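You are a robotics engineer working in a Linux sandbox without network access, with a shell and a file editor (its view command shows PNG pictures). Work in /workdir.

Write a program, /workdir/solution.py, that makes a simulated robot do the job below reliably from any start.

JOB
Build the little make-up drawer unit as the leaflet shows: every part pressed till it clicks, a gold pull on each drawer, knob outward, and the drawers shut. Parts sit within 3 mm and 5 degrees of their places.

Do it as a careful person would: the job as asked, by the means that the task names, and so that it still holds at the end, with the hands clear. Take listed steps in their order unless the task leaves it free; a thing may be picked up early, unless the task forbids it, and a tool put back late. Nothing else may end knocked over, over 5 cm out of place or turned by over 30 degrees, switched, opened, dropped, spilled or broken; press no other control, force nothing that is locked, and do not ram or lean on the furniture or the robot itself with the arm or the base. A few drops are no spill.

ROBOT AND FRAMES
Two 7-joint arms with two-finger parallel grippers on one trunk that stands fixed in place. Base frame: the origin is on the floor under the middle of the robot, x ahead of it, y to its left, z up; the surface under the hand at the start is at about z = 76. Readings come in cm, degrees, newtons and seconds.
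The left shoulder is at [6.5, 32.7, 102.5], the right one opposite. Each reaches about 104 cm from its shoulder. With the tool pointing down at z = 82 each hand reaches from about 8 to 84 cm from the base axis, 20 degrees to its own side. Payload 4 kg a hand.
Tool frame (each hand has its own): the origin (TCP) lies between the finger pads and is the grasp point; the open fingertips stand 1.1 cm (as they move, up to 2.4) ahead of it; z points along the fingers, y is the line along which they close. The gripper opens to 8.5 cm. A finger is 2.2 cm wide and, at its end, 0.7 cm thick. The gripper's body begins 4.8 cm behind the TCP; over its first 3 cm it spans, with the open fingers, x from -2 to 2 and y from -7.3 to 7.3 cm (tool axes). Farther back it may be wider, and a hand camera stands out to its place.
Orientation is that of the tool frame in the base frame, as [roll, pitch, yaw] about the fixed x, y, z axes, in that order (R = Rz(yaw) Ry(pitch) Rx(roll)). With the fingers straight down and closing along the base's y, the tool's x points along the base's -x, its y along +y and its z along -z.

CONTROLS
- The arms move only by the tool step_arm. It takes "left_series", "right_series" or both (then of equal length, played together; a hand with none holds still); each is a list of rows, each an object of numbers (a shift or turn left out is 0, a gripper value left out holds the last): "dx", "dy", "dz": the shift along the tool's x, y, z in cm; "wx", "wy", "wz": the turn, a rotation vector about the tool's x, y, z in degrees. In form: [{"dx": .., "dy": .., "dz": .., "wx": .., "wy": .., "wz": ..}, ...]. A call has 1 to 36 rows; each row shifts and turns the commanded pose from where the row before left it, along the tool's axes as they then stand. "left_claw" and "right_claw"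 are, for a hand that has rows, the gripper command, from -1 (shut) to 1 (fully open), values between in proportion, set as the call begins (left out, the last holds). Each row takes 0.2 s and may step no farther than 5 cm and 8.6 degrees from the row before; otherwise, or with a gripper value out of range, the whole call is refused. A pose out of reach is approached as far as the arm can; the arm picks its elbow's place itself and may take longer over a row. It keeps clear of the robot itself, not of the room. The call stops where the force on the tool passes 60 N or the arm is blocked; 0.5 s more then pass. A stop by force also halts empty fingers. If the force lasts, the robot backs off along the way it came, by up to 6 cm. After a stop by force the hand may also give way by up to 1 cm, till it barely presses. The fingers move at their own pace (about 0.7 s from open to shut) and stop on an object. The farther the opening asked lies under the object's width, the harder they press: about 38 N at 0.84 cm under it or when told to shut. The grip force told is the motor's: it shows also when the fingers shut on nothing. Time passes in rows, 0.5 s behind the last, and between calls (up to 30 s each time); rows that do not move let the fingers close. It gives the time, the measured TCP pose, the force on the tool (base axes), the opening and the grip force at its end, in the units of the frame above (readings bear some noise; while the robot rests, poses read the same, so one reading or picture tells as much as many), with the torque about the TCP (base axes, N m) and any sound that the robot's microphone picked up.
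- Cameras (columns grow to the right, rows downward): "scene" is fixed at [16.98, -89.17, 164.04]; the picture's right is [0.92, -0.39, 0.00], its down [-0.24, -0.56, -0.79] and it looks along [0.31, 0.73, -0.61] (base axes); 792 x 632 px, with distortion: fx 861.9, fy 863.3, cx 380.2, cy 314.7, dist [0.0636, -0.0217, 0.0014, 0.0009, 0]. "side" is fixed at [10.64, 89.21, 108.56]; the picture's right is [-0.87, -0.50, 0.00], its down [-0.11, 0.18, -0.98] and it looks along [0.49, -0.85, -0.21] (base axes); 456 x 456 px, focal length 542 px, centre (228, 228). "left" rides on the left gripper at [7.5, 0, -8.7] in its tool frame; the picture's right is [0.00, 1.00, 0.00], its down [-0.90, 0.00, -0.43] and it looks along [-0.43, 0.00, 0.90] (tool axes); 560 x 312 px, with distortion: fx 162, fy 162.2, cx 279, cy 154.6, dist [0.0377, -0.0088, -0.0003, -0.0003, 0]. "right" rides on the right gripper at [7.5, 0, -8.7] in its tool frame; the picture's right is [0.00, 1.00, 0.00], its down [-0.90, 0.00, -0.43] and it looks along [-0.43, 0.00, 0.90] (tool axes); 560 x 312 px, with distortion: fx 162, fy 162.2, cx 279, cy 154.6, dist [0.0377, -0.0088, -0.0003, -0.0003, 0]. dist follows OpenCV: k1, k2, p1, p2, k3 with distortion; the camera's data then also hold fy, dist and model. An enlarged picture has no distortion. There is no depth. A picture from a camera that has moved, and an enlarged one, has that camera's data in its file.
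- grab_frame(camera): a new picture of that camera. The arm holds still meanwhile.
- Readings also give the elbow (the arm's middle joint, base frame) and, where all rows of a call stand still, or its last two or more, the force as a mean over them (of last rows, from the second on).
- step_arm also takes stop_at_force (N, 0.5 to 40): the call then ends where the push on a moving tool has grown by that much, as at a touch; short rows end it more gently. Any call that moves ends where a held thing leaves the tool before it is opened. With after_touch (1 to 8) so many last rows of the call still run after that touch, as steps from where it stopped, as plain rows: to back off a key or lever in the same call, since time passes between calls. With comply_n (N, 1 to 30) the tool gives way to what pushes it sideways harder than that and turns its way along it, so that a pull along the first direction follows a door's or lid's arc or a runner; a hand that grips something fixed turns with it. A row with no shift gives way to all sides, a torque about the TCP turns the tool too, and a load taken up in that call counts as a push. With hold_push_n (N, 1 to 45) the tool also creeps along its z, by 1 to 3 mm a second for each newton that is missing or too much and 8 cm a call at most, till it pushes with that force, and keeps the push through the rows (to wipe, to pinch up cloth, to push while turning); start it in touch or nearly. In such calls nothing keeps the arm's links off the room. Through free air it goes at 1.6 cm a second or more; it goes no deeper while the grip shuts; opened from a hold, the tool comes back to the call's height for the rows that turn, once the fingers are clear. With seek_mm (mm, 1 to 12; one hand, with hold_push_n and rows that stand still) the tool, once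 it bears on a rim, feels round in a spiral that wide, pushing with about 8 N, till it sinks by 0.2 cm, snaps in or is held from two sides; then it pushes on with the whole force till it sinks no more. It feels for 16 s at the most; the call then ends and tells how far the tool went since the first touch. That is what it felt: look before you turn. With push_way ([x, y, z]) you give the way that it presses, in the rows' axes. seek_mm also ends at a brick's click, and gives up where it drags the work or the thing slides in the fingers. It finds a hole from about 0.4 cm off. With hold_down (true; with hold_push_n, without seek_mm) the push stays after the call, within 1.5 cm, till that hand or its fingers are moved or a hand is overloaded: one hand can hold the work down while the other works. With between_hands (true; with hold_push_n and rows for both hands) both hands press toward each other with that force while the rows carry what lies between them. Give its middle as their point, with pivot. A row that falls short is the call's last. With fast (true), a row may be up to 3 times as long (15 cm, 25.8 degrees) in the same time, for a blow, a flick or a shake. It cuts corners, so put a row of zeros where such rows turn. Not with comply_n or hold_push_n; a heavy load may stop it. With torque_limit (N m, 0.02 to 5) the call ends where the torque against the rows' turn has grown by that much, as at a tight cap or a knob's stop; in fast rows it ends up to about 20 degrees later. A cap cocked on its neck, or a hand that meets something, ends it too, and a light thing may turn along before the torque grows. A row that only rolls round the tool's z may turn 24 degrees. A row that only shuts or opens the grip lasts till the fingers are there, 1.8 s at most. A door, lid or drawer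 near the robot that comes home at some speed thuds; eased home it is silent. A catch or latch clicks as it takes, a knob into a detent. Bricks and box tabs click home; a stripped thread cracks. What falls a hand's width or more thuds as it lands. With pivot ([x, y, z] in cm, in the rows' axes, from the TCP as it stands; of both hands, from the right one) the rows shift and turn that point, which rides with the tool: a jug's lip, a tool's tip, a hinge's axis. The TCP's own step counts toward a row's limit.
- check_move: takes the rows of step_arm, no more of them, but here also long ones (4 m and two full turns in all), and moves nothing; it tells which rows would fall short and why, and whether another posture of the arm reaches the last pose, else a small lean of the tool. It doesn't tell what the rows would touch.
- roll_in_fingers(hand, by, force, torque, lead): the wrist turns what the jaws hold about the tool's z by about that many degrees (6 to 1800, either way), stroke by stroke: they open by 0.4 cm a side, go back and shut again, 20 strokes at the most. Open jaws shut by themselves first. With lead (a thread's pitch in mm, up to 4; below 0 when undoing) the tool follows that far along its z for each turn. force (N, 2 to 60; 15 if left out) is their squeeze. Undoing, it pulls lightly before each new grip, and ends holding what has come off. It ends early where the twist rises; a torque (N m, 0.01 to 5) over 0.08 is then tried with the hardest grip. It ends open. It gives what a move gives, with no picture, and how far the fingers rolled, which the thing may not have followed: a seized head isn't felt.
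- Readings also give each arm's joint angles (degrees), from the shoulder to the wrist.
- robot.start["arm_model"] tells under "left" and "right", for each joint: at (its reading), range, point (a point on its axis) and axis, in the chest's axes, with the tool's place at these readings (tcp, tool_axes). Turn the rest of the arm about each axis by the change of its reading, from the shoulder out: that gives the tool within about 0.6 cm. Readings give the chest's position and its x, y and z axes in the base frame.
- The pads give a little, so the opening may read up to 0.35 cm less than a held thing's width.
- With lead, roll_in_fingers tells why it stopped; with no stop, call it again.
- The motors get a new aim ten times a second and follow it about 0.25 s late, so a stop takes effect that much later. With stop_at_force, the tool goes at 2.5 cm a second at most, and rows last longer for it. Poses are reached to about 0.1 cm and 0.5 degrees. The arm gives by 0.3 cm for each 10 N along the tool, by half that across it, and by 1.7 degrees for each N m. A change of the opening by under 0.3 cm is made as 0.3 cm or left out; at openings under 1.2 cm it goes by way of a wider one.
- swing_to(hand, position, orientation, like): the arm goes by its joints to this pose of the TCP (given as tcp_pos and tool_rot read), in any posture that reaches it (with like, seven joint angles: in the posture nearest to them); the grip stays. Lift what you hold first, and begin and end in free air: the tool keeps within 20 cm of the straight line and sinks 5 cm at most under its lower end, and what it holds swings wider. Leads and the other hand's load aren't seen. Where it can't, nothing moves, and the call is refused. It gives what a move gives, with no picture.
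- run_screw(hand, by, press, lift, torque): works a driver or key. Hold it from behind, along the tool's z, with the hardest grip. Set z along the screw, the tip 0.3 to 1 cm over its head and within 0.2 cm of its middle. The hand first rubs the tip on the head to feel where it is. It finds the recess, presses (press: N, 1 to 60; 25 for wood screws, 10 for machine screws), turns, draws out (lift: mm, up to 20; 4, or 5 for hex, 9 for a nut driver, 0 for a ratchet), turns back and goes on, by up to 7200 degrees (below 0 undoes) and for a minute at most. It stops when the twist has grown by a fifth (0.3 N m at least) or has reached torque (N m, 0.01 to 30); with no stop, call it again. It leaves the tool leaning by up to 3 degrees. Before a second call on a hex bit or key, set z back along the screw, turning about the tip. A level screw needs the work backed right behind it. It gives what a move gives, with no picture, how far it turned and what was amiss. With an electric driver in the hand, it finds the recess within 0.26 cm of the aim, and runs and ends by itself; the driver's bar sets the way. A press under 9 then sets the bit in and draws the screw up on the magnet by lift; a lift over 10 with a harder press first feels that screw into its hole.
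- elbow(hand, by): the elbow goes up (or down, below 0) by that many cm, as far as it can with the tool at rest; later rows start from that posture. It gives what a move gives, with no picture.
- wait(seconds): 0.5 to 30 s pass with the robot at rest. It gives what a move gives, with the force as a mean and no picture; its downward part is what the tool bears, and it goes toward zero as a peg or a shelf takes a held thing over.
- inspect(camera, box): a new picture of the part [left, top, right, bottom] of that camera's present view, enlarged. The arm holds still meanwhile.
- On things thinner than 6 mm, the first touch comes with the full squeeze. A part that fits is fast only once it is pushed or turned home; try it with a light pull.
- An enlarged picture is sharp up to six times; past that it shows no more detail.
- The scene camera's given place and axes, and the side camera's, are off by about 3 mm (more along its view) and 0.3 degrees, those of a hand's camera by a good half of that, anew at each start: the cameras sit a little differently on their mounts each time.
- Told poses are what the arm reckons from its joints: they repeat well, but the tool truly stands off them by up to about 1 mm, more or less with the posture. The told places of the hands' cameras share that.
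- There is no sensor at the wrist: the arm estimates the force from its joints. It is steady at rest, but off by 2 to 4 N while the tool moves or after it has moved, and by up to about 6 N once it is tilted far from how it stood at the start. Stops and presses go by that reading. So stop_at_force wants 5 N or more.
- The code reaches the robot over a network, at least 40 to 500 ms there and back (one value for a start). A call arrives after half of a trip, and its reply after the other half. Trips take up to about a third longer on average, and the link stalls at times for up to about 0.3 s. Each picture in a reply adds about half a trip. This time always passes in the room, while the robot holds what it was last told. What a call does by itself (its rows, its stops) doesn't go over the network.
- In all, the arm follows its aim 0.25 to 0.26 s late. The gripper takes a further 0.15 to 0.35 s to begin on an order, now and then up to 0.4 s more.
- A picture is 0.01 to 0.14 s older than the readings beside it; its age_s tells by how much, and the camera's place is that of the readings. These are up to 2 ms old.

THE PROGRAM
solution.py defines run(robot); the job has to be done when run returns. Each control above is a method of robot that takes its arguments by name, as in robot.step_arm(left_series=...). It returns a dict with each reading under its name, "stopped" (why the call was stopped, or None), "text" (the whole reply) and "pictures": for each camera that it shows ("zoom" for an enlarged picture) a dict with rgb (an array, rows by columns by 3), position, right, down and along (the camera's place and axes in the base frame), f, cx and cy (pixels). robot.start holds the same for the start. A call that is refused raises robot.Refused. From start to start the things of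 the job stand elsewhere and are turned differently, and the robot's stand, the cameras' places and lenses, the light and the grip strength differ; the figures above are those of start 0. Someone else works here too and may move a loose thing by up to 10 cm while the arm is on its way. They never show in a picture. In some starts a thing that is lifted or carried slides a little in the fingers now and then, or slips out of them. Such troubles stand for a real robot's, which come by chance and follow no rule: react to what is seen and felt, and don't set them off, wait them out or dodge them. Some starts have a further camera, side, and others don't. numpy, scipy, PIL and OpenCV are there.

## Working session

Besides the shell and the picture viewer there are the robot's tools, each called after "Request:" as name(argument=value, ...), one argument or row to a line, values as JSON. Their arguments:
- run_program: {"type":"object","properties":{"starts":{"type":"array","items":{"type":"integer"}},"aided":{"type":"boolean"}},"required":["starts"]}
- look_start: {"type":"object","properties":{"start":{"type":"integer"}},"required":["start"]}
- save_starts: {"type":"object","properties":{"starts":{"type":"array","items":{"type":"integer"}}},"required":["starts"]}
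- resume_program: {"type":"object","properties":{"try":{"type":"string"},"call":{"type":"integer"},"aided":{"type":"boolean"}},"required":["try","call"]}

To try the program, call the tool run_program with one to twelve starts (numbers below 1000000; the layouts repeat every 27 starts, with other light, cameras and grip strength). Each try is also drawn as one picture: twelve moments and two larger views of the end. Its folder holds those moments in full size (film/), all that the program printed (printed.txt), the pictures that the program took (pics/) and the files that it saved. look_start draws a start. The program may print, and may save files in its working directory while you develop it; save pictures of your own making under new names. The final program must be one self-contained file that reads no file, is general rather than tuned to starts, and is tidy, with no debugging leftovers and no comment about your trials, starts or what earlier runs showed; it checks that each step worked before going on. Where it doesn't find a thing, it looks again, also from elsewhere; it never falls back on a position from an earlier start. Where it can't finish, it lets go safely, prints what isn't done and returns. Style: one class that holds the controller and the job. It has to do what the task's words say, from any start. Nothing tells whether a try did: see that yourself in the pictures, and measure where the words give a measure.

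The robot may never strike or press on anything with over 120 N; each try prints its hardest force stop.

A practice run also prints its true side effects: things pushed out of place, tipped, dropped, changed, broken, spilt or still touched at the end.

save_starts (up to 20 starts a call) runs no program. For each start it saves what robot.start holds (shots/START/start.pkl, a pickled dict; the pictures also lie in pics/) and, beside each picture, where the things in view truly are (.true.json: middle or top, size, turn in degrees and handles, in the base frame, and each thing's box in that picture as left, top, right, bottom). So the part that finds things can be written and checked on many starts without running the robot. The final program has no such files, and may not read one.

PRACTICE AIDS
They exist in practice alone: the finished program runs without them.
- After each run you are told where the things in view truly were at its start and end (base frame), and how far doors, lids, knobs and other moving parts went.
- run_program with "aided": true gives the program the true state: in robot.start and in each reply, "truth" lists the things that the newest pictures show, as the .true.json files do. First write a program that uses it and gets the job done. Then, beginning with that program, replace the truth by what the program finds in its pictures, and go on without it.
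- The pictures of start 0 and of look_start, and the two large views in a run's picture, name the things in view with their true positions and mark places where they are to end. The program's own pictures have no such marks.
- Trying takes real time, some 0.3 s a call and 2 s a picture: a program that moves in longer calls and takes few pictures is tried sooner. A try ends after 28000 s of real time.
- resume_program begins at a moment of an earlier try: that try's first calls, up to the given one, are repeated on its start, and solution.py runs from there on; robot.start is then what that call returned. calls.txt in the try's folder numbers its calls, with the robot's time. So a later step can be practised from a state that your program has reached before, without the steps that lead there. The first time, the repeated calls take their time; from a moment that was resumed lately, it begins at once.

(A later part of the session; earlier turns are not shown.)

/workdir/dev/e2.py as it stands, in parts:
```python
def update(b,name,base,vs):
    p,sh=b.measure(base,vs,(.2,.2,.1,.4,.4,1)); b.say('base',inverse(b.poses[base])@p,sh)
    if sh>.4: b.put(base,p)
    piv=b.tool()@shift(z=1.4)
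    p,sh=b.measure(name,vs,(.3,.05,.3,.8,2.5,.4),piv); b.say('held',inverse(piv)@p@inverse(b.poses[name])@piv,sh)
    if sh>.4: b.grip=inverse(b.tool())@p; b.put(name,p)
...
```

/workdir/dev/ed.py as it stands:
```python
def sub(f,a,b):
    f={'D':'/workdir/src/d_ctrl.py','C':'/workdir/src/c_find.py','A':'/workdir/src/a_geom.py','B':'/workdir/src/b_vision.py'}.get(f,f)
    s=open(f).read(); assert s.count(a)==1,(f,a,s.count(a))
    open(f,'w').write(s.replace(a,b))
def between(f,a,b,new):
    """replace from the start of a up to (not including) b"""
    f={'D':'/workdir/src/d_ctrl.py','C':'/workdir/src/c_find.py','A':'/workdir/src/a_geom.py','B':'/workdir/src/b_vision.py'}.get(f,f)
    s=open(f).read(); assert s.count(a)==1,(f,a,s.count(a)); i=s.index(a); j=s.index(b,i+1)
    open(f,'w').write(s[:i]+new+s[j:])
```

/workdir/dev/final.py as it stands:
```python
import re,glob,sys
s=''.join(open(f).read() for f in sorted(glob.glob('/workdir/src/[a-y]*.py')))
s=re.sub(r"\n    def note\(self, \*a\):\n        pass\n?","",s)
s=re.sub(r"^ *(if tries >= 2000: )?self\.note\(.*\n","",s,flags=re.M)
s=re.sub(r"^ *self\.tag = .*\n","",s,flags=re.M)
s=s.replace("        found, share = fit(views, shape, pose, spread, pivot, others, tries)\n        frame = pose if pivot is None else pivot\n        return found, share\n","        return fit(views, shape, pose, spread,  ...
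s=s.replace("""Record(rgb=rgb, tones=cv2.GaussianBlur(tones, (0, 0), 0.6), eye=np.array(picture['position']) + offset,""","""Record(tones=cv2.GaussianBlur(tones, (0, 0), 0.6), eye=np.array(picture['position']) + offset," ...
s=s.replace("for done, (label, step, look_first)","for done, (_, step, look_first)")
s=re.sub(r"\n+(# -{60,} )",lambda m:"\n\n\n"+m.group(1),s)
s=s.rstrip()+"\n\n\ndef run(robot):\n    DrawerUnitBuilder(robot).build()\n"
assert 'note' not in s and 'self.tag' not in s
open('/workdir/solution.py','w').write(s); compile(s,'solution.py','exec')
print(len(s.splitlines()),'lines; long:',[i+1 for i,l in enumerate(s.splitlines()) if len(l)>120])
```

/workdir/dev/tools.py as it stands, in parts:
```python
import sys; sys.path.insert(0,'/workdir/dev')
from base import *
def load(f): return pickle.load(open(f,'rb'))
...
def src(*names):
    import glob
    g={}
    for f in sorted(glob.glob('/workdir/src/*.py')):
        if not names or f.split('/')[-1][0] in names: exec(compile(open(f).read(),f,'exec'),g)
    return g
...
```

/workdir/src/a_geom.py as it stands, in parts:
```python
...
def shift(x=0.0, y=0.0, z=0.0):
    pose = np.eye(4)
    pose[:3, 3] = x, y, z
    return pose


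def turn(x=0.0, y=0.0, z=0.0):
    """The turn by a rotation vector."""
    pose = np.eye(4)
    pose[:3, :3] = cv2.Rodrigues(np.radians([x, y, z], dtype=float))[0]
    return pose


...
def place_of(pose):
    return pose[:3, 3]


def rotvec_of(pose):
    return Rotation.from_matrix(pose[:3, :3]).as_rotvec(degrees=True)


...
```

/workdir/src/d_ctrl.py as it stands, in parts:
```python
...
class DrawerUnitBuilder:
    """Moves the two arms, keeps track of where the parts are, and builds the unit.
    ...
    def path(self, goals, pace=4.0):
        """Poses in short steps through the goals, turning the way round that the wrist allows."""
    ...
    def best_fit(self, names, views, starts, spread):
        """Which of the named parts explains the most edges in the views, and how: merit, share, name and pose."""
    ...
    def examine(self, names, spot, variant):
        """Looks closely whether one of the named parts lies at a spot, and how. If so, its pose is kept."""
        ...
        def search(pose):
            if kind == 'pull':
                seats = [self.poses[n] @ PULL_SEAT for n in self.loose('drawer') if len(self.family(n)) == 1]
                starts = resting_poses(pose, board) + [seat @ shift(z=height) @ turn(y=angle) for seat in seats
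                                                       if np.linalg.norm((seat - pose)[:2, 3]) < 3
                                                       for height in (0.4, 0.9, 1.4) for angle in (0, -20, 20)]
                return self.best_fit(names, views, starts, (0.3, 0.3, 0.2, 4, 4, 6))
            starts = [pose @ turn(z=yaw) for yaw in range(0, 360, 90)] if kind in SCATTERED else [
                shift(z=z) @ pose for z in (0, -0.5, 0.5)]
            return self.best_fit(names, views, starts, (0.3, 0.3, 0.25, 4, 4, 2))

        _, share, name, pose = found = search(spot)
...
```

```bash
cd /workdir && python3 - <<'EOF'
import sys; sys.path.insert(0,'/workdir/dev')
from ed import *
sub('D','''            return self.best_fit(names, views, starts, (0.3, 0.3, 0.25, 4, 4, 2))
''','''            lean = 0.5 if kind == 'plinth' else 4
            return self.best_fit(names, views, starts, (0.3, 0.3, 0.25, lean, lean, 2))
''')
EOF
cat > dev/plinth1.py <<'EOF'
import sys; sys.path.insert(0,'/workdir/dev')
from tools import *
import glob,re,types,os,time,itertools
cv2.setNumThreads(1)
g=src(); globals().update({k:v for k,v in g.items() if k not in('project','draw','__name__','__builtins__')})
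np.set_printoptions(precision=2,suppress=True,linewidth=200)
def getview(f):
    v=load(f); w=g['view_of'](dict(rgb=v['rgb'],position=v['eye'],right=v['axes'][0],down=v['axes'][1],along=v['axes'][2],f=v['f'],cx=v['centre'][0],cy=v['centre'][1]))
    return types.SimpleNamespace(**{**vars(w),**v})
for d in sys.argv[1:]:
    L=open(d+'/log.txt').read().split('\n'); i=[k for k,l in enumerate(L) if l.startswith('examined plinth')][0]
    idx=[int(m[1]) for l in L[:i] if (m:=re.match(r'  #\d+ view (\d+)',l))][-2:]
    V=[getview(f'{d}/v{k:03d}.pkl') for k in idx]
    s=np.array(L[i].split('[')[1].split(']')[0].split(),float)
    B=DrawerUnitBuilder.__new__(DrawerUnitBuilder); B.poses=dict(V[-1].poses); B.fitted={}; B.load=None; B.former={}
    B.close_views=lambda *a:V; out=[]; B.note=lambda *a:out.append(a)
    B.examine(['plinth'],shift(*s[:3])@turn(*s[3:]),0); p=out[-1][3]
    print(d[-8:],L[i].split('] [')[1][:60],'->',np.array([*place_of(p),*rotvec_of(p)]),round(float(out[-1][4]),2))
EOF
python3 dev/plinth1.py runs/040_start1{57,59,62,63,66,68} runs/038_start1{39,41,43}; d=runs/040_start157; grep -nE -B3 'SETBACK the (pull slipped|fingers)' $d/log.txt | grep -v ' view ' | sed -E 's/ q=.*\] / /; s/; the commanded.*//' | cut -c1-170; grep -nE '^(PLAN|examined) pull' $d/log.txt | sed -E 's/ +/ /g; s/(examined pull .) \[[^]]*\]/\1/' | cut -c1-100
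```

```text
start157 72.73 -6.89 76.79  0.4  -0.32 -0.03] 0.8351861 -> [72.73 -6.89 76.79  0.36 -0.24 -0.04] 0.84
start159 62.69 -7.23 76.69 -0.12  0.04 -0.18] 0.8634094 -> [62.69 -7.23 76.69 -0.11  0.03 -0.17] 0.87
start162 67.56  7.95 76.74  0.42 -0.39 -0.28] 0.8666219 -> [67.56  7.95 76.74  0.37 -0.3  -0.28] 0.87
start163 67.64  3.09 76.77  0.1  -0.03  0.01] 0.8815789 -> [67.64  3.09 76.77  0.09 -0.02  0.01] 0.88
start166 62.83 -1.86 77.11  0.45 -7.84 -0.03] 0.611381 -> [62.73 -1.87 76.72  0.27  0.15 -0.02] 0.87
start168 62.59 -2.13 76.71  0.18 -0.13 -0.14] 0.85393274 -> [62.59 -2.13 76.71  0.15 -0.11 -0.15] 0.86
start139 62.61 -2.13 76.81  0.   -0.24 -0.07] 0.83252287 -> [62.61 -2.13 76.81 -0.   -0.18 -0.07] 0.83
start141 62.63 -1.95 76.76  0.21 -0.28 -0.  ] 0.88774216 -> [62.63 -1.95 76.76  0.18 -0.22 -0.01] 0.89
start143 62.39 -1.93 76.73  0.07  0.42  0.03] 0.8323437 -> [62.39 -1.93 76.73  0.06  0.35  0.03] 0.83
266-  #192 l t=359.0 n=5 {'left_claw': -1.0} p=[61.14, -8.16, 79.31] r=[180.0, 0.1, -134.2] F=[0.3, -0.4, -0.2] w=2.4  
267-  #193 l t=360.4 n=4  p=[61.18, -8.17, 80.73] r=[180.0, 0.1, -134.3] F=[-0.9, -0.9, 0.1] w=2.4  
268-  #194 l t=363.2 n=21  p=[59.47, -1.38, 85.83] r=[-179.8, 0.1, -112.0] F=[-0.6, -0.1, -0.2] w=0.0 stopped in row 9 (left hand): the held thing left the tool
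269:SETBACK the pull slipped out of the fingers
--
307-  #225 l t=451.4 n=5 {'left_claw': -1.0} p=[61.23, 20.32, 79.35] r=[179.9, -0.3, -0.3] F=[-1.0, -0.7, -1.0] w=2.4  
308-  #226 l t=452.8 n=4  p=[61.29, 20.33, 80.74] r=[179.9, -0.3, -0.3] F=[-0.5, -1.3, -0.9] w=2.4  
309-  #227 l t=454.9 n=17  p=[63.97, 16.13, 83.92] r=[180.0, 0.0, 24.6] F=[-0.2, -0.7, 0.0] w=0.0 stopped in row 6 (left hand): the held thing left the tool
310:SETBACK the pull slipped out of the fingers
--
775-  #554 l t=1045.7 n=5 {'left_claw': -1.0} p=[60.75, 30.5, 79.68] r=[-179.7, 30.1, 180.0] F=[-0.1, 0.3, -1.7] w=2.4  
776-  #555 l t=1047.1 n=4  p=[60.8, 30.53, 81.05] r=[-179.7, 30.1, 180.0] F=[0.2, 0.2, -2.2] w=2.4  
777-  #556 l t=1048.7 n=24  p=[60.9, 28.0, 82.11] r=[-167.5, 24.8, -166.8] F=[-0.1, -0.5, -0.8] w=0.0 stopped in row 4 (left hand): the held thing left the tool
778:SETBACK the pull slipped out of the fingers
--
817-  #588 l t=1137.4 n=5 {'left_claw': -1.0} p=[60.72, 20.12, 79.36] r=[180.0, 45.1, 179.6] F=[-0.2, -0.1, 0.9] w=2.4  
818-  #589 l t=1138.8 n=4  p=[60.75, 20.1, 80.64] r=[-180.0, 44.9, 179.6] F=[0.4, -1.5, -1.8] w=2.4  
819-  #590 l t=1143.1 n=24  p=[61.83, 28.75, 81.65] r=[-153.5, -24.0, -120.3] F=[0.2, -0.1, -2.3] w=0.0 stopped in row 16 (left hand): the held thing left the tool
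820:SETBACK the pull slipped out of the fingers
--
844-measure pull 3 1 [-0.05 -0.11 -0.02 -0.18 -0.3   0.58] 0.8182789
845-  #611 r t=1205.7 n=8 {'stop_at_force': 12} p=[63.26, 27.51, 80.33] r=[-176.1, -60.7, 12.3] F=[-2.3, -0.2, -2.5] w=4.16  
846-  #612 r t=1207.9 n=5 {'right_claw': -1.0} p=[63.25, 27.51, 80.32] r=[-176.0, -60.7, 12.3] F=[-1.0, 0.6, -2.4] w=0.0  
847:SETBACK the fingers missed the pull
74:examined pull 3 [61.79 -7.54 77.61 -0.19 -0.27 45.63] 0.7198578
79:examined pull 2 [62. 26.56 77.7 0.1 -0.07 89.83] 0.79226285
84:examined pull 1 [ 61.51 1.15 77.72 -0.93 -0.22 120.6 ] 0.74157333
248:PLAN pull 1 left 0.0 0.9 [ -0. -0. 1.83 -127.28 127.28 0. ]
261:PLAN pull 3 left 5.47 0.55 [ -0.85 0. 1.82 0. 180. 0. ]
288:examined pull 3 [ 57.36 -8.11 78.08 -43.09 83.11 40.91] 0.74145913
289:PLAN pull 3 left 7.39 0.9 [ -2.56 0. 1.71 0. 135. 0. ]
302:PLAN pull 1 left 4.86 0.9 [ -0.85 -0. 1.82 -180. 0. 0. ]
329:examined pull 1 [ 59.82 18.71 77.7 -0.23 -1.38 -169.33] 0.72696185
330:PLAN pull 2 left 5.21 0.55 [ -0.85 0. 1.82 0. 180. 0. ]
473:PLAN pull 3 left 0.01 0.9 [ -0. -0. 1.83 -127.28 127.28 0. ]
546:examined pull 3 [62.29 30.47 77.64 -0.49 -0.47 -0.2 ] 0.7519602
547:PLAN pull 1 left 0.2 0.9 [ 0. 0.47 1.77 119.27 119.27 -15.7 ]
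621:examined pull 1 [60.77 11.41 77.67 -0.95 0.53 -0.08] 0.7242088
622:PLAN pull 1 right 3.42 0.9 [ -1.91 -0. -1.83 -46.59 0. -173.87]
638:PLAN pull 1 left 4.33 0.55 [ -1.91 0. 1.83 0. 150. 0. ]
770:PLAN pull 3 left 8.32 0.9 [ -1.51 -0. -2.09 -46.59 0. -173.87]
798:examined pull 3 [ 60.65 30.59 78.02 126.06 1.12 127.18] 0.7869481
799:PLAN pull 3 left 0.5 0.9 [ 1.85 -0. 0. 69.28 -69.28 -69.28]
812:PLAN pull 3 left 22.98 0.55 [ 1.41 0. 1.71 -0. -135. -0. ]
839:examined pull 3 [ 65.82 27.99 77.87 -10.24 89.2 13.38] 0.7358382
840:PLAN pull 3 right 7.66 0.9 [ -2.06 0. 2.09 0. 150. 0. ]
865:examined pull 3 [ 66. 28.68 78.03 -12.27 89.13 11.17] 0.6946522
866:PLAN pull 3 right 6.5 0.9 [ -2.06 0. 2.09 0. 150. 0. ]
880:PLAN pull 3 left 1.23 0.9 [ 0. 0. 1.83 127.28 127.28 -0. ]
```

```bash
cd /workdir && cat > /tmp/s.py <<'EOF'
import re,glob,collections,numpy as np
C=collections.defaultdict(lambda:[0,0,[]])
for f in sorted(glob.glob('/workdir/runs/02[3-6]_*/log.txt')+glob.glob('/workdir/runs/03[058]_*/log.txt')+glob.glob('/workdir/runs/040_*/log.txt')):
    key=None;name=None
    for l in open(f):
        if l.startswith('PLAN'):
            name=l.split()[1]; key=None; p=np.array(l.split('[')[1].split(']')[0].split(),float); first=True
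        elif name=='pull' and first and "_claw': -1.0" in l and ' n=5 ' in l:
            w=float(re.search(r' w=([\d.]+)',l)[1]); first=False
            if w>1: key=(round(w/0.27),); key=('1.6' if w<1.9 else '2.15' if w<2.28 else '2.4'); C[key][0]+=1
        elif l.startswith('SETBACK the pull slipped') and key: C[key][1]+=1; C[key][2].append(f[14:26]); key=None
for k,v in C.items(): print(k,v)
EOF
python3 /tmp/s.py
```

```text
2.4 [60, 5, ['024_start74/', '040_start157', '040_start157', '040_start157', '040_start157']]
2.15 [139, 4, ['038_start141', '038_start143', '040_start158', '040_start159']]
1.6 [6, 1, ['026_start56/']]
```

```bash
cd /workdir && python3 dev/final.py && cp solution.py dev/final_v4.py && diff dev/final_v3.py solution.py
```

```text
1777 lines; long: []
1141c1141,1142
<             return self.best_fit(names, views, starts, (0.3, 0.3, 0.25, 4, 4, 2))
---
>             lean = 0.5 if kind == 'plinth' else 4
>             return self.best_fit(names, views, starts, (0.3, 0.3, 0.25, lean, lean, 2))
```

Request:
run_program(
  starts=[184,185,186,187,188,189,190,191,192,193,194,195],
)

```text
start 184: the program ran to its end; ended at 1153 s after 726 calls; force stops 0; side effects: none; picture: runs/041_start184/film.png
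truly, at the start (base frame, cm): pink drawer middle [60.1, 10.5, 78.4], turned -90.0 degrees; pink drawer middle [72.9, 10.5, 78.4], turned -90.0 degrees; pink drawer middle [71.9, 26.9, 78.4], turned 157.0 degrees; ribbed side panel middle [72.7, -37.4, 83.0], turned -90.0 degrees; ribbed side panel middle [72.7, -42.9, 83.0], turned -90.0 degrees; plain back panel middle [74.3, -26.5, 83.0], turned -90.0 degrees; cream top tray middle [62.2, -25.4, 79.5], turned 67.0 degrees; divider middle [60.3, -40.5, 78.6], turned -90.0 degrees; gold drawer pull middle [61.4, 1.0, 77.7], turned 30.0 degrees; gold drawer pull middle [61.9, 26.5, 77.7], turned 0.0 degrees; gold drawer pull middle [61.7, -7.7, 77.7], turned -44.0 degrees; drawer kit board middle [66.5, -7.0, 77.2], turned -90.0 degrees; cream plinth middle [72.6, -7.0, 77.7], turned -90.0 degrees
truly, at the end (base frame, cm): pink drawer middle [72.3, -6.6, 80.0], turned -90.0 degrees; pink drawer middle [72.3, -6.7, 83.5], turned -90.0 degrees; pink drawer middle [72.3, -6.7, 87.0], turned -90.0 degrees; ribbed side panel middle [72.1, -0.9, 83.6], turned -90.0 degrees; ribbed side panel middle [72.1, -12.4, 83.6], turned -90.0 degrees; plain back panel middle [77.3, -6.6, 83.6], turned -90.0 degrees; cream top tray middle [72.7, -6.6, 91.3], turned -90.0 degrees; divider middle [72.7, -6.6, 91.8], turned -90.0 degrees; gold drawer pull middle [67.2, -6.7, 84.2], turned -91.0 degrees; gold drawer pull middle [67.2, -6.6, 87.7], turned -90.0 degrees; gold drawer pull middle [67.1, -6.6, 80.7], turned -90.0 degrees

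start 185: the program ran to its end; ended at 2019 s after 955 calls; force stops 0; side effects: none; picture: runs/041_start185/film.png
truly, at the start (base frame, cm): pink drawer middle [55.1, 10.5, 78.4], turned -90.0 degrees; pink drawer middle [67.9, 10.5, 78.4], turned -90.0 degrees; pink drawer middle [62.7, 28.9, 78.4], turned 81.0 degrees; ribbed side panel middle [67.7, -37.4, 83.0], turned -90.0 degrees; ribbed side panel middle [67.7, -42.9, 83.0], turned -90.0 degrees; plain back panel middle [69.3, -26.5, 83.0], turned -90.0 degrees; cream top tray middle [57.4, -25.0, 79.5], turned -54.0 degrees; divider middle [55.3, -40.5, 78.6], turned -90.0 degrees; gold drawer pull middle [56.4, 19.4, 77.7], turned 63.0 degrees; gold drawer pull middle [57.4, -8.2, 77.7], turned 32.0 degrees; gold drawer pull middle [50.0, -4.0, 77.7], turned -106.0 degrees; drawer kit board middle [61.5, -7.0, 77.2], turned -90.0 degrees; cream plinth middle [67.6, -7.0, 77.7], turned -90.0 degrees; drawer kit leaflet middle [84.3, -7.0, 89.3], turned -90.0 degrees
truly, at the end (base frame, cm): pink drawer middle [67.1, -7.0, 83.5], turned -90.0 degrees; pink drawer middle [67.1, -6.9, 80.0], turned -90.0 degrees; pink drawer middle [66.3, 24.5, 78.4], turned -90.0 degrees; ribbed side panel middle [66.9, -1.1, 83.6], turned -90.0 degrees; ribbed side panel middle [66.9, -12.6, 83.6], turned -90.0 degrees; plain back panel middle [72.0, -6.9, 83.6], turned -90.0 degrees; cream top tray middle [57.0, -25.1, 79.5], turned -90.0 degrees; divider middle [55.3, -40.5, 78.6], turned -90.0 degrees; gold drawer pull middle [61.9, -7.0, 84.2], turned -90.0 degrees; gold drawer pull middle [63.1, 20.7, 78.3], turned -82.0 degrees; gold drawer pull middle [61.9, -6.9, 80.7], turned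 -90.0 degrees
Stopped: the pull cannot be taken. Not done: top drawer, top tray, divider, shutting the drawers

start 186: the program ran to its end; ended at 1064 s after 669 calls; force stops 0; side effects: none; picture: runs/041_start186/film.png
truly, at the start (base frame, cm): pink drawer middle [47.6, 0.4, 78.4], turned -10.0 degrees; pink drawer middle [61.6, 11.9, 78.4], turned -87.0 degrees; pink drawer middle [63.9, 33.0, 78.4], turned -108.0 degrees; ribbed side panel middle [62.7, -37.4, 83.0], turned -90.0 degrees; ribbed side panel middle [62.7, -42.9, 83.0], turned -90.0 degrees; plain back panel middle [64.3, -26.5, 83.0], turned -90.0 degrees; cream top tray middle [53.9, -21.2, 79.5], turned -2.0 degrees; divider middle [50.3, -40.5, 78.6], turned -90.0 degrees; gold drawer pull middle [45.3, 31.7, 77.7], turned 135.0 degrees; gold drawer pull middle [42.2, 16.7, 77.1], turned -82.0 degrees; gold drawer pull middle [48.1, -11.9, 77.7], turned 30.0 degrees; drawer kit board middle [56.5, -7.0, 77.2], turned -90.0 degrees; cream plinth middle [62.6, -7.0, 77.7], turned -90.0 degrees; drawer kit leaflet middle [79.3, -7.0, 89.3], turned -90.0 degrees
truly, at the end (base frame, cm): pink drawer middle [62.3, -6.7, 80.0], turned -89.0 degrees; pink drawer middle [62.3, -6.7, 83.5], turned -89.0 degrees; pink drawer middle [62.3, -6.8, 87.0], turned -89.0 degrees; ribbed side panel middle [61.9, -1.0, 83.6], turned -89.0 degrees; ribbed side panel middle [62.2, -12.5, 83.6], turned -89.0 degrees; plain back panel middle [67.2, -6.6, 83.6], turned -89.0 degrees; cream top tray middle [62.7, -6.7, 91.3], turned -89.0 degrees; divider middle [62.7, -6.7, 91.8], turned -89.0 degrees; gold drawer pull middle [57.1, -6.9, 80.7], turned -88.0 degrees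; gold drawer pull middle [57.1, -6.9, 87.7], turned -89.0 degrees; gold drawer pull middle [57.1, -6.8, 84.2], turned -89.0 degrees

start 187: the program ran to its end; ended at 1015 s after 707 calls; force stops 0; side effects: none; picture: runs/041_start187/film.png
truly, at the start (base frame, cm): pink drawer middle [52.4, -6.7, 78.4], turned 174.0 degrees; pink drawer middle [67.9, 5.5, 78.4], turned -90.0 degrees; pink drawer middle [69.1, 25.0, 78.4], turned 24.0 degrees; ribbed side panel middle [67.7, -42.4, 83.0], turned -90.0 degrees; ribbed side panel middle [67.7, -47.9, 83.0], turned -90.0 degrees; plain back panel middle [69.3, -31.5, 83.0], turned -90.0 degrees; cream top tray middle [56.1, -31.5, 79.5], turned -90.0 degrees; divider middle [55.3, -45.5, 78.6], turned -90.0 degrees; gold drawer pull middle [54.8, 3.6, 77.7], turned -144.0 degrees; gold drawer pull middle [69.0, 13.7, 77.7], turned 178.0 degrees; gold drawer pull middle [52.8, 25.9, 77.7], turned 175.0 degrees; drawer kit board middle [61.5, -12.0, 77.2], turned -90.0 degrees
truly, at the end (base frame, cm): pink drawer middle [67.2, -11.7, 80.0], turned -89.0 degrees; pink drawer middle [67.2, -11.8, 83.5], turned -89.0 degrees; pink drawer middle [67.2, -11.7, 87.0], turned -89.0 degrees; ribbed side panel middle [67.0, -6.0, 83.6], turned -89.0 degrees; ribbed side panel middle [67.1, -17.5, 83.6], turned -89.0 degrees; plain back panel middle [72.2, -11.6, 83.6], turned -89.0 degrees; cream top tray middle [67.6, -11.7, 91.3], turned -89.0 degrees; divider middle [67.6, -11.7, 91.8], turned -89.0 degrees; gold drawer pull middle [62.1, -11.8, 84.2], turned -89.0 degrees; gold drawer pull middle [62.1, -11.8, 87.7], turned -89.0 degrees; gold drawer pull middle [62.1, -11.8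, 80.7], turned -89.0 degrees

start 188: the program ran to its end; ended at 840 s after 580 calls; force stops 0; side effects: none; picture: runs/041_start188/film.png
truly, at the start (base frame, cm): pink drawer middle [60.1, 15.5, 78.4], turned -90.0 degrees; pink drawer middle [72.9, 15.5, 78.4], turned -90.0 degrees; pink drawer middle [68.4, 31.0, 78.4], turned -72.0 degrees; ribbed side panel middle [72.7, -32.3, 83.0], turned -90.0 degrees; ribbed side panel middle [72.7, -37.8, 83.0], turned -90.0 degrees; plain back panel middle [74.3, -21.5, 83.0], turned -90.0 degrees; cream top tray middle [61.9, -17.4, 79.5], turned -170.0 degrees; divider middle [60.3, -35.5, 78.6], turned -90.0 degrees; gold drawer pull middle [63.3, 5.1, 77.7], turned 130.0 degrees; gold drawer pull middle [55.5, 7.2, 77.7], turned -71.0 degrees; gold drawer pull middle [52.9, 36.3, 77.2], turned -87.0 degrees; drawer kit board middle [66.5, -2.0, 77.2], turned -90.0 degrees; cream plinth middle [72.6, -2.0, 77.7], turned -90.0 degrees
truly, at the end (base frame, cm): pink drawer middle [72.6, -1.5, 87.0], turned -88.0 degrees; pink drawer middle [72.6, -1.6, 83.5], turned -88.0 degrees; pink drawer middle [72.6, -1.7, 80.0], turned -88.0 degrees; ribbed side panel middle [72.2, 4.2, 83.6], turned -88.0 degrees; ribbed side panel middle [72.6, -7.3, 83.6], turned -88.0 degrees; plain back panel middle [77.5, -1.4, 83.6], turned -88.0 degrees; cream top tray middle [73.0, -1.6, 91.3], turned -88.0 degrees; divider middle [73.0, -1.6, 91.8], turned -88.0 degrees; gold drawer pull middle [67.4, -1.8, 80.7], turned -88.0 degrees; gold drawer pull middle [67.4, -1.8, 84.2], turned -88.0 degrees; gold drawer pull middle [67.4, -1.7, 87.7], turned -88.0 degrees

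start 189: the program ran to its end; ended at 1030 s after 664 calls; force stops 0; side effects: none; picture: runs/041_start189/film.png
truly, at the start (base frame, cm): pink drawer middle [55.1, 25.5, 78.4], turned -90.0 degrees; pink drawer middle [67.9, 25.5, 78.4], turned -90.0 degrees; pink drawer middle [64.8, 41.0, 78.4], turned 31.0 degrees; ribbed side panel middle [67.7, -22.3, 83.0], turned -90.0 degrees; ribbed side panel middle [67.7, -27.8, 83.0], turned -90.0 degrees; plain back panel middle [69.3, -11.5, 83.0], turned -90.0 degrees; cream top tray middle [56.1, -11.5, 79.5], turned -90.0 degrees; divider middle [55.3, -25.5, 78.6], turned -90.0 degrees; gold drawer pull middle [50.3, 40.0, 77.7], turned 37.0 degrees; gold drawer pull middle [58.6, 14.7, 77.7], turned -105.0 degrees; gold drawer pull middle [54.5, 39.0, 77.7], turned 76.0 degrees; drawer kit board middle [61.5, 8.0, 77.2], turned -90.0 degrees; cream plinth middle [67.6, 8.0, 77.7], turned -90.0 degrees
truly, at the end (base frame, cm): pink drawer middle [67.2, 8.2, 83.5], turned -89.0 degrees; pink drawer middle [67.3, 8.3, 80.0], turned -89.0 degrees; pink drawer middle [67.3, 8.2, 87.0], turned -89.0 degrees; ribbed side panel middle [67.0, 14.0, 83.6], turned -89.0 degrees; ribbed side panel middle [67.2, 2.5, 83.6], turned -89.0 degrees; plain back panel middle [72.2, 8.3, 83.6], turned -89.0 degrees; cream top tray middle [67.7, 8.2, 91.3], turned -89.0 degrees; divider middle [67.7, 8.2, 91.8], turned -89.0 degrees; gold drawer pull middle [62.1, 8.1, 87.7], turned -89.0 degrees; gold drawer pull middle [62.1, 8.2, 80.7], turned -89.0 degrees; gold drawer pull middle [62.1, 8.1, 84.2], turned -89.0 degrees

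start 190: the program ran to its end; ended at 762 s after 576 calls; force stops 0; side effects: none; picture: runs/041_start190/film.png
truly, at the start (base frame, cm): pink drawer middle [53.0, 8.9, 78.4], turned -3.0 degrees; pink drawer middle [67.9, 20.5, 78.4], turned -90.0 degrees; pink drawer middle [69.2, 39.3, 78.4], turned -89.0 degrees; ribbed side panel middle [67.7, -27.3, 83.0], turned -90.0 degrees; ribbed side panel middle [67.7, -32.8, 83.0], turned -90.0 degrees; plain back panel middle [69.3, -16.5, 83.0], turned -90.0 degrees; cream top tray middle [57.1, -15.6, 79.5], turned 74.0 degrees; divider middle [55.3, -30.5, 78.6], turned -90.0 degrees; gold drawer pull middle [58.1, 37.9, 77.7], turned 61.0 degrees; gold drawer pull middle [51.8, 34.6, 77.7], turned -136.0 degrees; gold drawer pull middle [48.2, 19.8, 77.4], turned -127.0 degrees; drawer kit board middle [61.5, 3.0, 77.2], turned -90.0 degrees; cream plinth middle [67.6, 3.0, 77.7], turned -90.0 degrees
truly, at the end (base frame, cm): pink drawer middle [67.2, 3.4, 80.0], turned -88.0 degrees; pink drawer middle [67.2, 3.5, 83.5], turned -88.0 degrees; pink drawer middle [67.2, 3.4, 87.0], turned -88.0 degrees; ribbed side panel middle [66.8, 9.1, 83.6], turned -88.0 degrees; ribbed side panel middle [67.2, -2.4, 83.6], turned -88.0 degrees; plain back panel middle [72.1, 3.6, 83.6], turned -88.0 degrees; cream top tray middle [67.6, 3.4, 91.3], turned -88.0 degrees; divider middle [67.6, 3.4, 91.8], turned -88.0 degrees; gold drawer pull middle [62.0, 3.2, 87.7], turned -88.0 degrees; gold drawer pull middle [62.0, 3.3, 84.2], turned -88.0 degrees; gold drawer pull middle [62.0, 3.3, 80.7], turned -88.0 degrees

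start 191: the program ran to its end; ended at 840 s after 607 calls; force stops 0; side effects: none; picture: runs/041_start191/film.png
truly, at the start (base frame, cm): pink drawer middle [60.1, 10.5, 78.4], turned -90.0 degrees; pink drawer middle [72.9, 10.5, 78.4], turned -90.0 degrees; pink drawer middle [69.4, 28.0, 78.4], turned -118.0 degrees; ribbed side panel middle [72.7, -37.4, 83.0], turned -90.0 degrees; ribbed side panel middle [72.7, -42.9, 83.0], turned -90.0 degrees; plain back panel middle [74.3, -26.5, 83.0], turned -90.0 degrees; cream top tray middle [61.1, -26.5, 79.5], turned -90.0 degrees; divider middle [60.3, -40.5, 78.6], turned -90.0 degrees; gold drawer pull middle [55.2, 31.1, 77.7], turned 12.0 degrees; gold drawer pull middle [63.8, -2.2, 77.7], turned 68.0 degrees; gold drawer pull middle [57.3, -1.7, 77.7], turned 136.0 degrees; drawer kit board middle [66.5, -7.0, 77.2], turned -90.0 degrees
truly, at the end (base frame, cm): pink drawer middle [72.2, -6.6, 80.0], turned -89.0 degrees; pink drawer middle [72.3, -6.7, 83.5], turned -89.0 degrees; pink drawer middle [72.3, -6.7, 87.0], turned -89.0 degrees; ribbed side panel middle [72.0, -0.9, 83.6], turned -89.0 degrees; ribbed side panel middle [72.2, -12.4, 83.6], turned -89.0 degrees; plain back panel middle [77.2, -6.5, 83.6], turned -89.0 degrees; cream top tray middle [72.7, -6.6, 91.3], turned -89.0 degrees; divider middle [72.7, -6.6, 91.8], turned -89.0 degrees; gold drawer pull middle [67.1, -6.8, 87.7], turned -89.0 degrees; gold drawer pull middle [67.1, -6.7, 80.7], turned -90.0 degrees; gold drawer pull middle [67.1, -6.8, 84.2], turned -90.0 degrees

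start 192: the program ran to its end; ended at 793 s after 592 calls; force stops 0; side effects: none; picture: runs/041_start192/film.png
truly, at the start (base frame, cm): pink drawer middle [59.4, 15.1, 78.4], turned 21.0 degrees; pink drawer middle [72.9, 10.5, 78.4], turned -90.0 degrees; pink drawer middle [73.4, 33.3, 78.4], turned -67.0 degrees; ribbed side panel middle [72.7, -37.4, 83.0], turned -90.0 degrees; ribbed side panel middle [72.7, -42.9, 83.0], turned -90.0 degrees; plain back panel middle [74.3, -26.5, 83.0], turned -90.0 degrees; cream top tray middle [62.8, -25.5, 79.5], turned 163.0 degrees; divider middle [60.3, -40.5, 78.6], turned -90.0 degrees; gold drawer pull middle [62.7, 30.7, 77.7], turned -113.0 degrees; gold drawer pull middle [64.5, 3.2, 77.7], turned 48.0 degrees; gold drawer pull middle [53.4, -2.1, 77.4], turned -131.0 degrees; drawer kit board middle [66.5, -7.0, 77.2], turned -90.0 degrees; cream plinth middle [72.6, -7.0, 77.7], turned -90.0 degrees
truly, at the end (base frame, cm): pink drawer middle [72.4, -6.9, 87.0], turned -89.0 degrees; pink drawer middle [72.4, -7.0, 83.5], turned -89.0 degrees; pink drawer middle [72.4, -6.9, 80.0], turned -89.0 degrees; ribbed side panel middle [72.1, -1.2, 83.6], turned -89.0 degrees; ribbed side panel middle [72.3, -12.7, 83.6], turned -88.0 degrees; plain back panel middle [77.3, -6.8, 83.6], turned -89.0 degrees; cream top tray middle [72.8, -6.9, 91.3], turned -89.0 degrees; divider middle [72.8, -6.9, 91.8], turned -89.0 degrees; gold drawer pull middle [67.2, -7.1, 84.2], turned -89.0 degrees; gold drawer pull middle [67.2, -7.0, 87.7], turned -89.0 degrees; gold drawer pull middle [67.2, -7.0, 80.7], turned -89.0 degrees

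start 193: the program ran to its end; ended at 893 s after 565 calls; force stops 0; side effects: none; picture: runs/041_start193/film.png
truly, at the start (base frame, cm): pink drawer middle [48.9, 5.8, 78.4], turned -20.0 degrees; pink drawer middle [62.9, 15.5, 78.4], turned -90.0 degrees; pink drawer middle [61.1, 37.0, 78.4], turned -55.0 degrees; ribbed side panel middle [62.7, -32.3, 83.0], turned -90.0 degrees; ribbed side panel middle [62.7, -37.8, 83.0], turned -90.0 degrees; plain back panel middle [64.3, -21.5, 83.0], turned -90.0 degrees; cream top tray middle [48.6, -19.5, 79.5], turned -73.0 degrees; divider middle [50.3, -35.5, 78.6], turned -90.0 degrees; gold drawer pull middle [45.6, 34.5, 77.7], turned 28.0 degrees; gold drawer pull middle [47.4, 26.9, 77.7], turned -14.0 degrees; gold drawer pull middle [64.3, 25.4, 77.7], turned -88.0 degrees; drawer kit board middle [56.5, -2.0, 77.2], turned -90.0 degrees; cream plinth middle [62.6, -2.0, 77.7], turned -90.0 degrees; drawer kit leaflet middle [79.3, -2.0, 89.3], turned -90.0 degrees
truly, at the end (base frame, cm): pink drawer middle [62.5, -1.5, 80.0], turned -90.0 degrees; pink drawer middle [62.5, -1.5, 83.5], turned -90.0 degrees; pink drawer middle [62.5, -1.5, 87.0], turned -90.0 degrees; ribbed side panel middle [62.2, 4.2, 83.6], turned -89.0 degrees; ribbed side panel middle [62.3, -7.3, 83.6], turned -89.0 degrees; plain back panel middle [67.4, -1.5, 83.6], turned -90.0 degrees; cream top tray middle [62.9, -1.5, 91.3], turned -89.0 degrees; divider middle [62.9, -1.5, 91.8], turned -90.0 degrees; gold drawer pull middle [57.3, -1.6, 87.7], turned -90.0 degrees; gold drawer pull middle [57.3, -1.5, 80.7], turned -90.0 degrees; gold drawer pull middle [57.3, -1.5, 84.2], turned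 -90.0 degrees

start 194: the program ran to its end; ended at 853 s after 615 calls; force stops 0; side effects: none; picture: runs/041_start194/film.png
truly, at the start (base frame, cm): pink drawer middle [56.6, 6.3, 78.4], turned 83.0 degrees; pink drawer middle [70.4, 13.9, 78.4], turned 11.0 degrees; pink drawer middle [69.8, 36.2, 78.4], turned 114.0 degrees; ribbed side panel middle [72.7, -32.4, 83.0], turned -90.0 degrees; ribbed side panel middle [72.7, -37.9, 83.0], turned -90.0 degrees; plain back panel middle [74.3, -21.5, 83.0], turned -90.0 degrees; cream top tray middle [60.9, -18.0, 79.5], turned 81.0 degrees; divider middle [60.3, -35.5, 78.6], turned -90.0 degrees; gold drawer pull middle [55.0, 30.1, 77.7], turned 104.0 degrees; gold drawer pull middle [61.2, 15.7, 77.7], turned -15.0 degrees; gold drawer pull middle [52.7, 37.1, 77.2], turned 103.0 degrees; drawer kit board middle [66.5, -2.0, 77.2], turned -90.0 degrees; cream plinth middle [72.6, -2.0, 77.7], turned -90.0 degrees
truly, at the end (base frame, cm): pink drawer middle [72.3, -1.8, 80.0], turned -89.0 degrees; pink drawer middle [72.3, -1.8, 83.5], turned -89.0 degrees; pink drawer middle [72.3, -1.7, 87.0], turned -89.0 degrees; ribbed side panel middle [72.0, 4.0, 83.6], turned -89.0 degrees; ribbed side panel middle [72.2, -7.5, 83.6], turned -89.0 degrees; plain back panel middle [77.2, -1.7, 83.6], turned -89.0 degrees; cream top tray middle [72.7, -1.7, 91.3], turned -89.0 degrees; divider middle [72.7, -1.7, 91.8], turned -89.0 degrees; gold drawer pull middle [67.1, -1.8, 84.2], turned -89.0 degrees; gold drawer pull middle [67.1, -1.8, 80.7], turned -89.0 degrees; gold drawer pull middle [67.1, -1.8, 87.7], turned -89.0 degrees

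start 195: the program ran to its end; ended at 908 s after 611 calls; force stops 0; side effects: none; picture: runs/041_start195/film.png
truly, at the start (base frame, cm): pink drawer middle [49.2, 24.1, 78.4], turned -2.0 degrees; pink drawer middle [62.9, 15.5, 78.4], turned -90.0 degrees; pink drawer middle [62.7, 37.1, 78.4], turned 13.0 degrees; ribbed side panel middle [62.7, -32.3, 83.0], turned -90.0 degrees; ribbed side panel middle [62.7, -37.8, 83.0], turned -90.0 degrees; plain back panel middle [64.3, -21.5, 83.0], turned -90.0 degrees; cream top tray middle [53.6, -21.6, 79.5], turned -108.0 degrees; divider middle [50.3, -35.5, 78.6], turned -90.0 degrees; gold drawer pull middle [52.2, 5.4, 77.7], turned -45.0 degrees; gold drawer pull middle [61.2, 27.6, 77.7], turned -77.0 degrees; gold drawer pull middle [52.3, 0.7, 77.7], turned 64.0 degrees; drawer kit board middle [56.5, -2.0, 77.2], turned -90.0 degrees; cream plinth middle [62.6, -2.0, 77.7], turned -90.0 degrees
truly, at the end (base frame, cm): pink drawer middle [62.2, -1.2, 83.5], turned -90.0 degrees; pink drawer middle [62.2, -1.2, 80.0], turned -90.0 degrees; pink drawer middle [62.3, -1.2, 87.0], turned -90.0 degrees; ribbed side panel middle [62.0, 4.5, 83.6], turned -90.0 degrees; ribbed side panel middle [62.1, -7.0, 83.6], turned -89.0 degrees; plain back panel middle [67.2, -1.2, 83.6], turned -90.0 degrees; cream top tray middle [62.7, -1.2, 91.3], turned -90.0 degrees; divider middle [62.7, -1.2, 91.8], turned -90.0 degrees; gold drawer pull middle [57.1, -1.2, 87.7], turned -90.0 degrees; gold drawer pull middle [57.1, -1.2, 84.2], turned -90.0 degrees; gold drawer pull middle [57.0, -1.2, 80.7], turned -90.0 degrees
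```

```bash
cd /workdir; cmp solution.py dev/final_v4.py && cmp solution.py runs/041_start185/solution.py && echo same; for d in runs/041_start*; do echo "${d##*/} [$(cat $d/printed.txt)]"; done; cat dev/trace.py; ls runs/041_start185/film; ls runs/041_start185/pics | tail -4; wc -l runs/041_start185/calls.txt
```

```text
same
041_start184 []
041_start185 [Stopped: the pull cannot be taken. Not done: top drawer, top tray, divider, shutting the drawers]
041_start186 []
041_start187 []
041_start188 []
041_start189 []
041_start190 []
041_start191 []
041_start192 []
041_start193 []
041_start194 []
041_start195 []
# trace.py RUN FROM TO : calls with the hand pose derived from each picture's camera
import json,glob,sys,numpy as np
from scipy.spatial.transform import Rotation as R
np.set_printoptions(precision=1,suppress=True,linewidth=200)
d='/workdir/runs/'+sys.argv[1]; calls=[l.split() for l in open(d+'/calls.txt')]
fs=sorted(glob.glob(d+'/pics/*_zoom.json'),key=lambda f:int(f.split('/')[-1].split('_')[0]))
ins=[c for c in calls if c[3]=='inspect']
m=dict(zip([c[0] for c in ins],fs)) if len(ins)==len(fs) else {}
if not m: print('mismatch',len(ins),len(fs)); m=dict(zip([c[0] for c in ins],fs))
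A=np.array([[0, 1, 0], [-0.9029, 0, -0.4299], [-0.4299, 0, 0.9029]])
line=''; last=None
for c in calls[int(sys.argv[2]):int(sys.argv[3])]:
    if c[0] in m:
        j=json.load(open(m[c[0]])); 
        s=f"{m[c[0]].split('/')[-1][:-10]} cam {np.array(j['position'])} along {np.round(j['along'],2).tolist()}"
        if j['position']!=last: print(line,'|',c[0],c[1],s); line=''
        last=j['position']
    else: line+=f" {c[0]}{'' if c[3]=='step_arm' else c[3]}@{float(c[1]):.0f}"
print(line)
00_0s.png
01_59s.png
02_111s.png
03_185s.png
04_296s.png
05_463s.png
06_715s.png
07_881s.png
08_1086s.png
09_1343s.png
10_1654s.png
11_2019s.png
991_zoom.json
991_zoom.png
998_zoom.json
998_zoom.png
955 runs/041_start185/calls.txt
```

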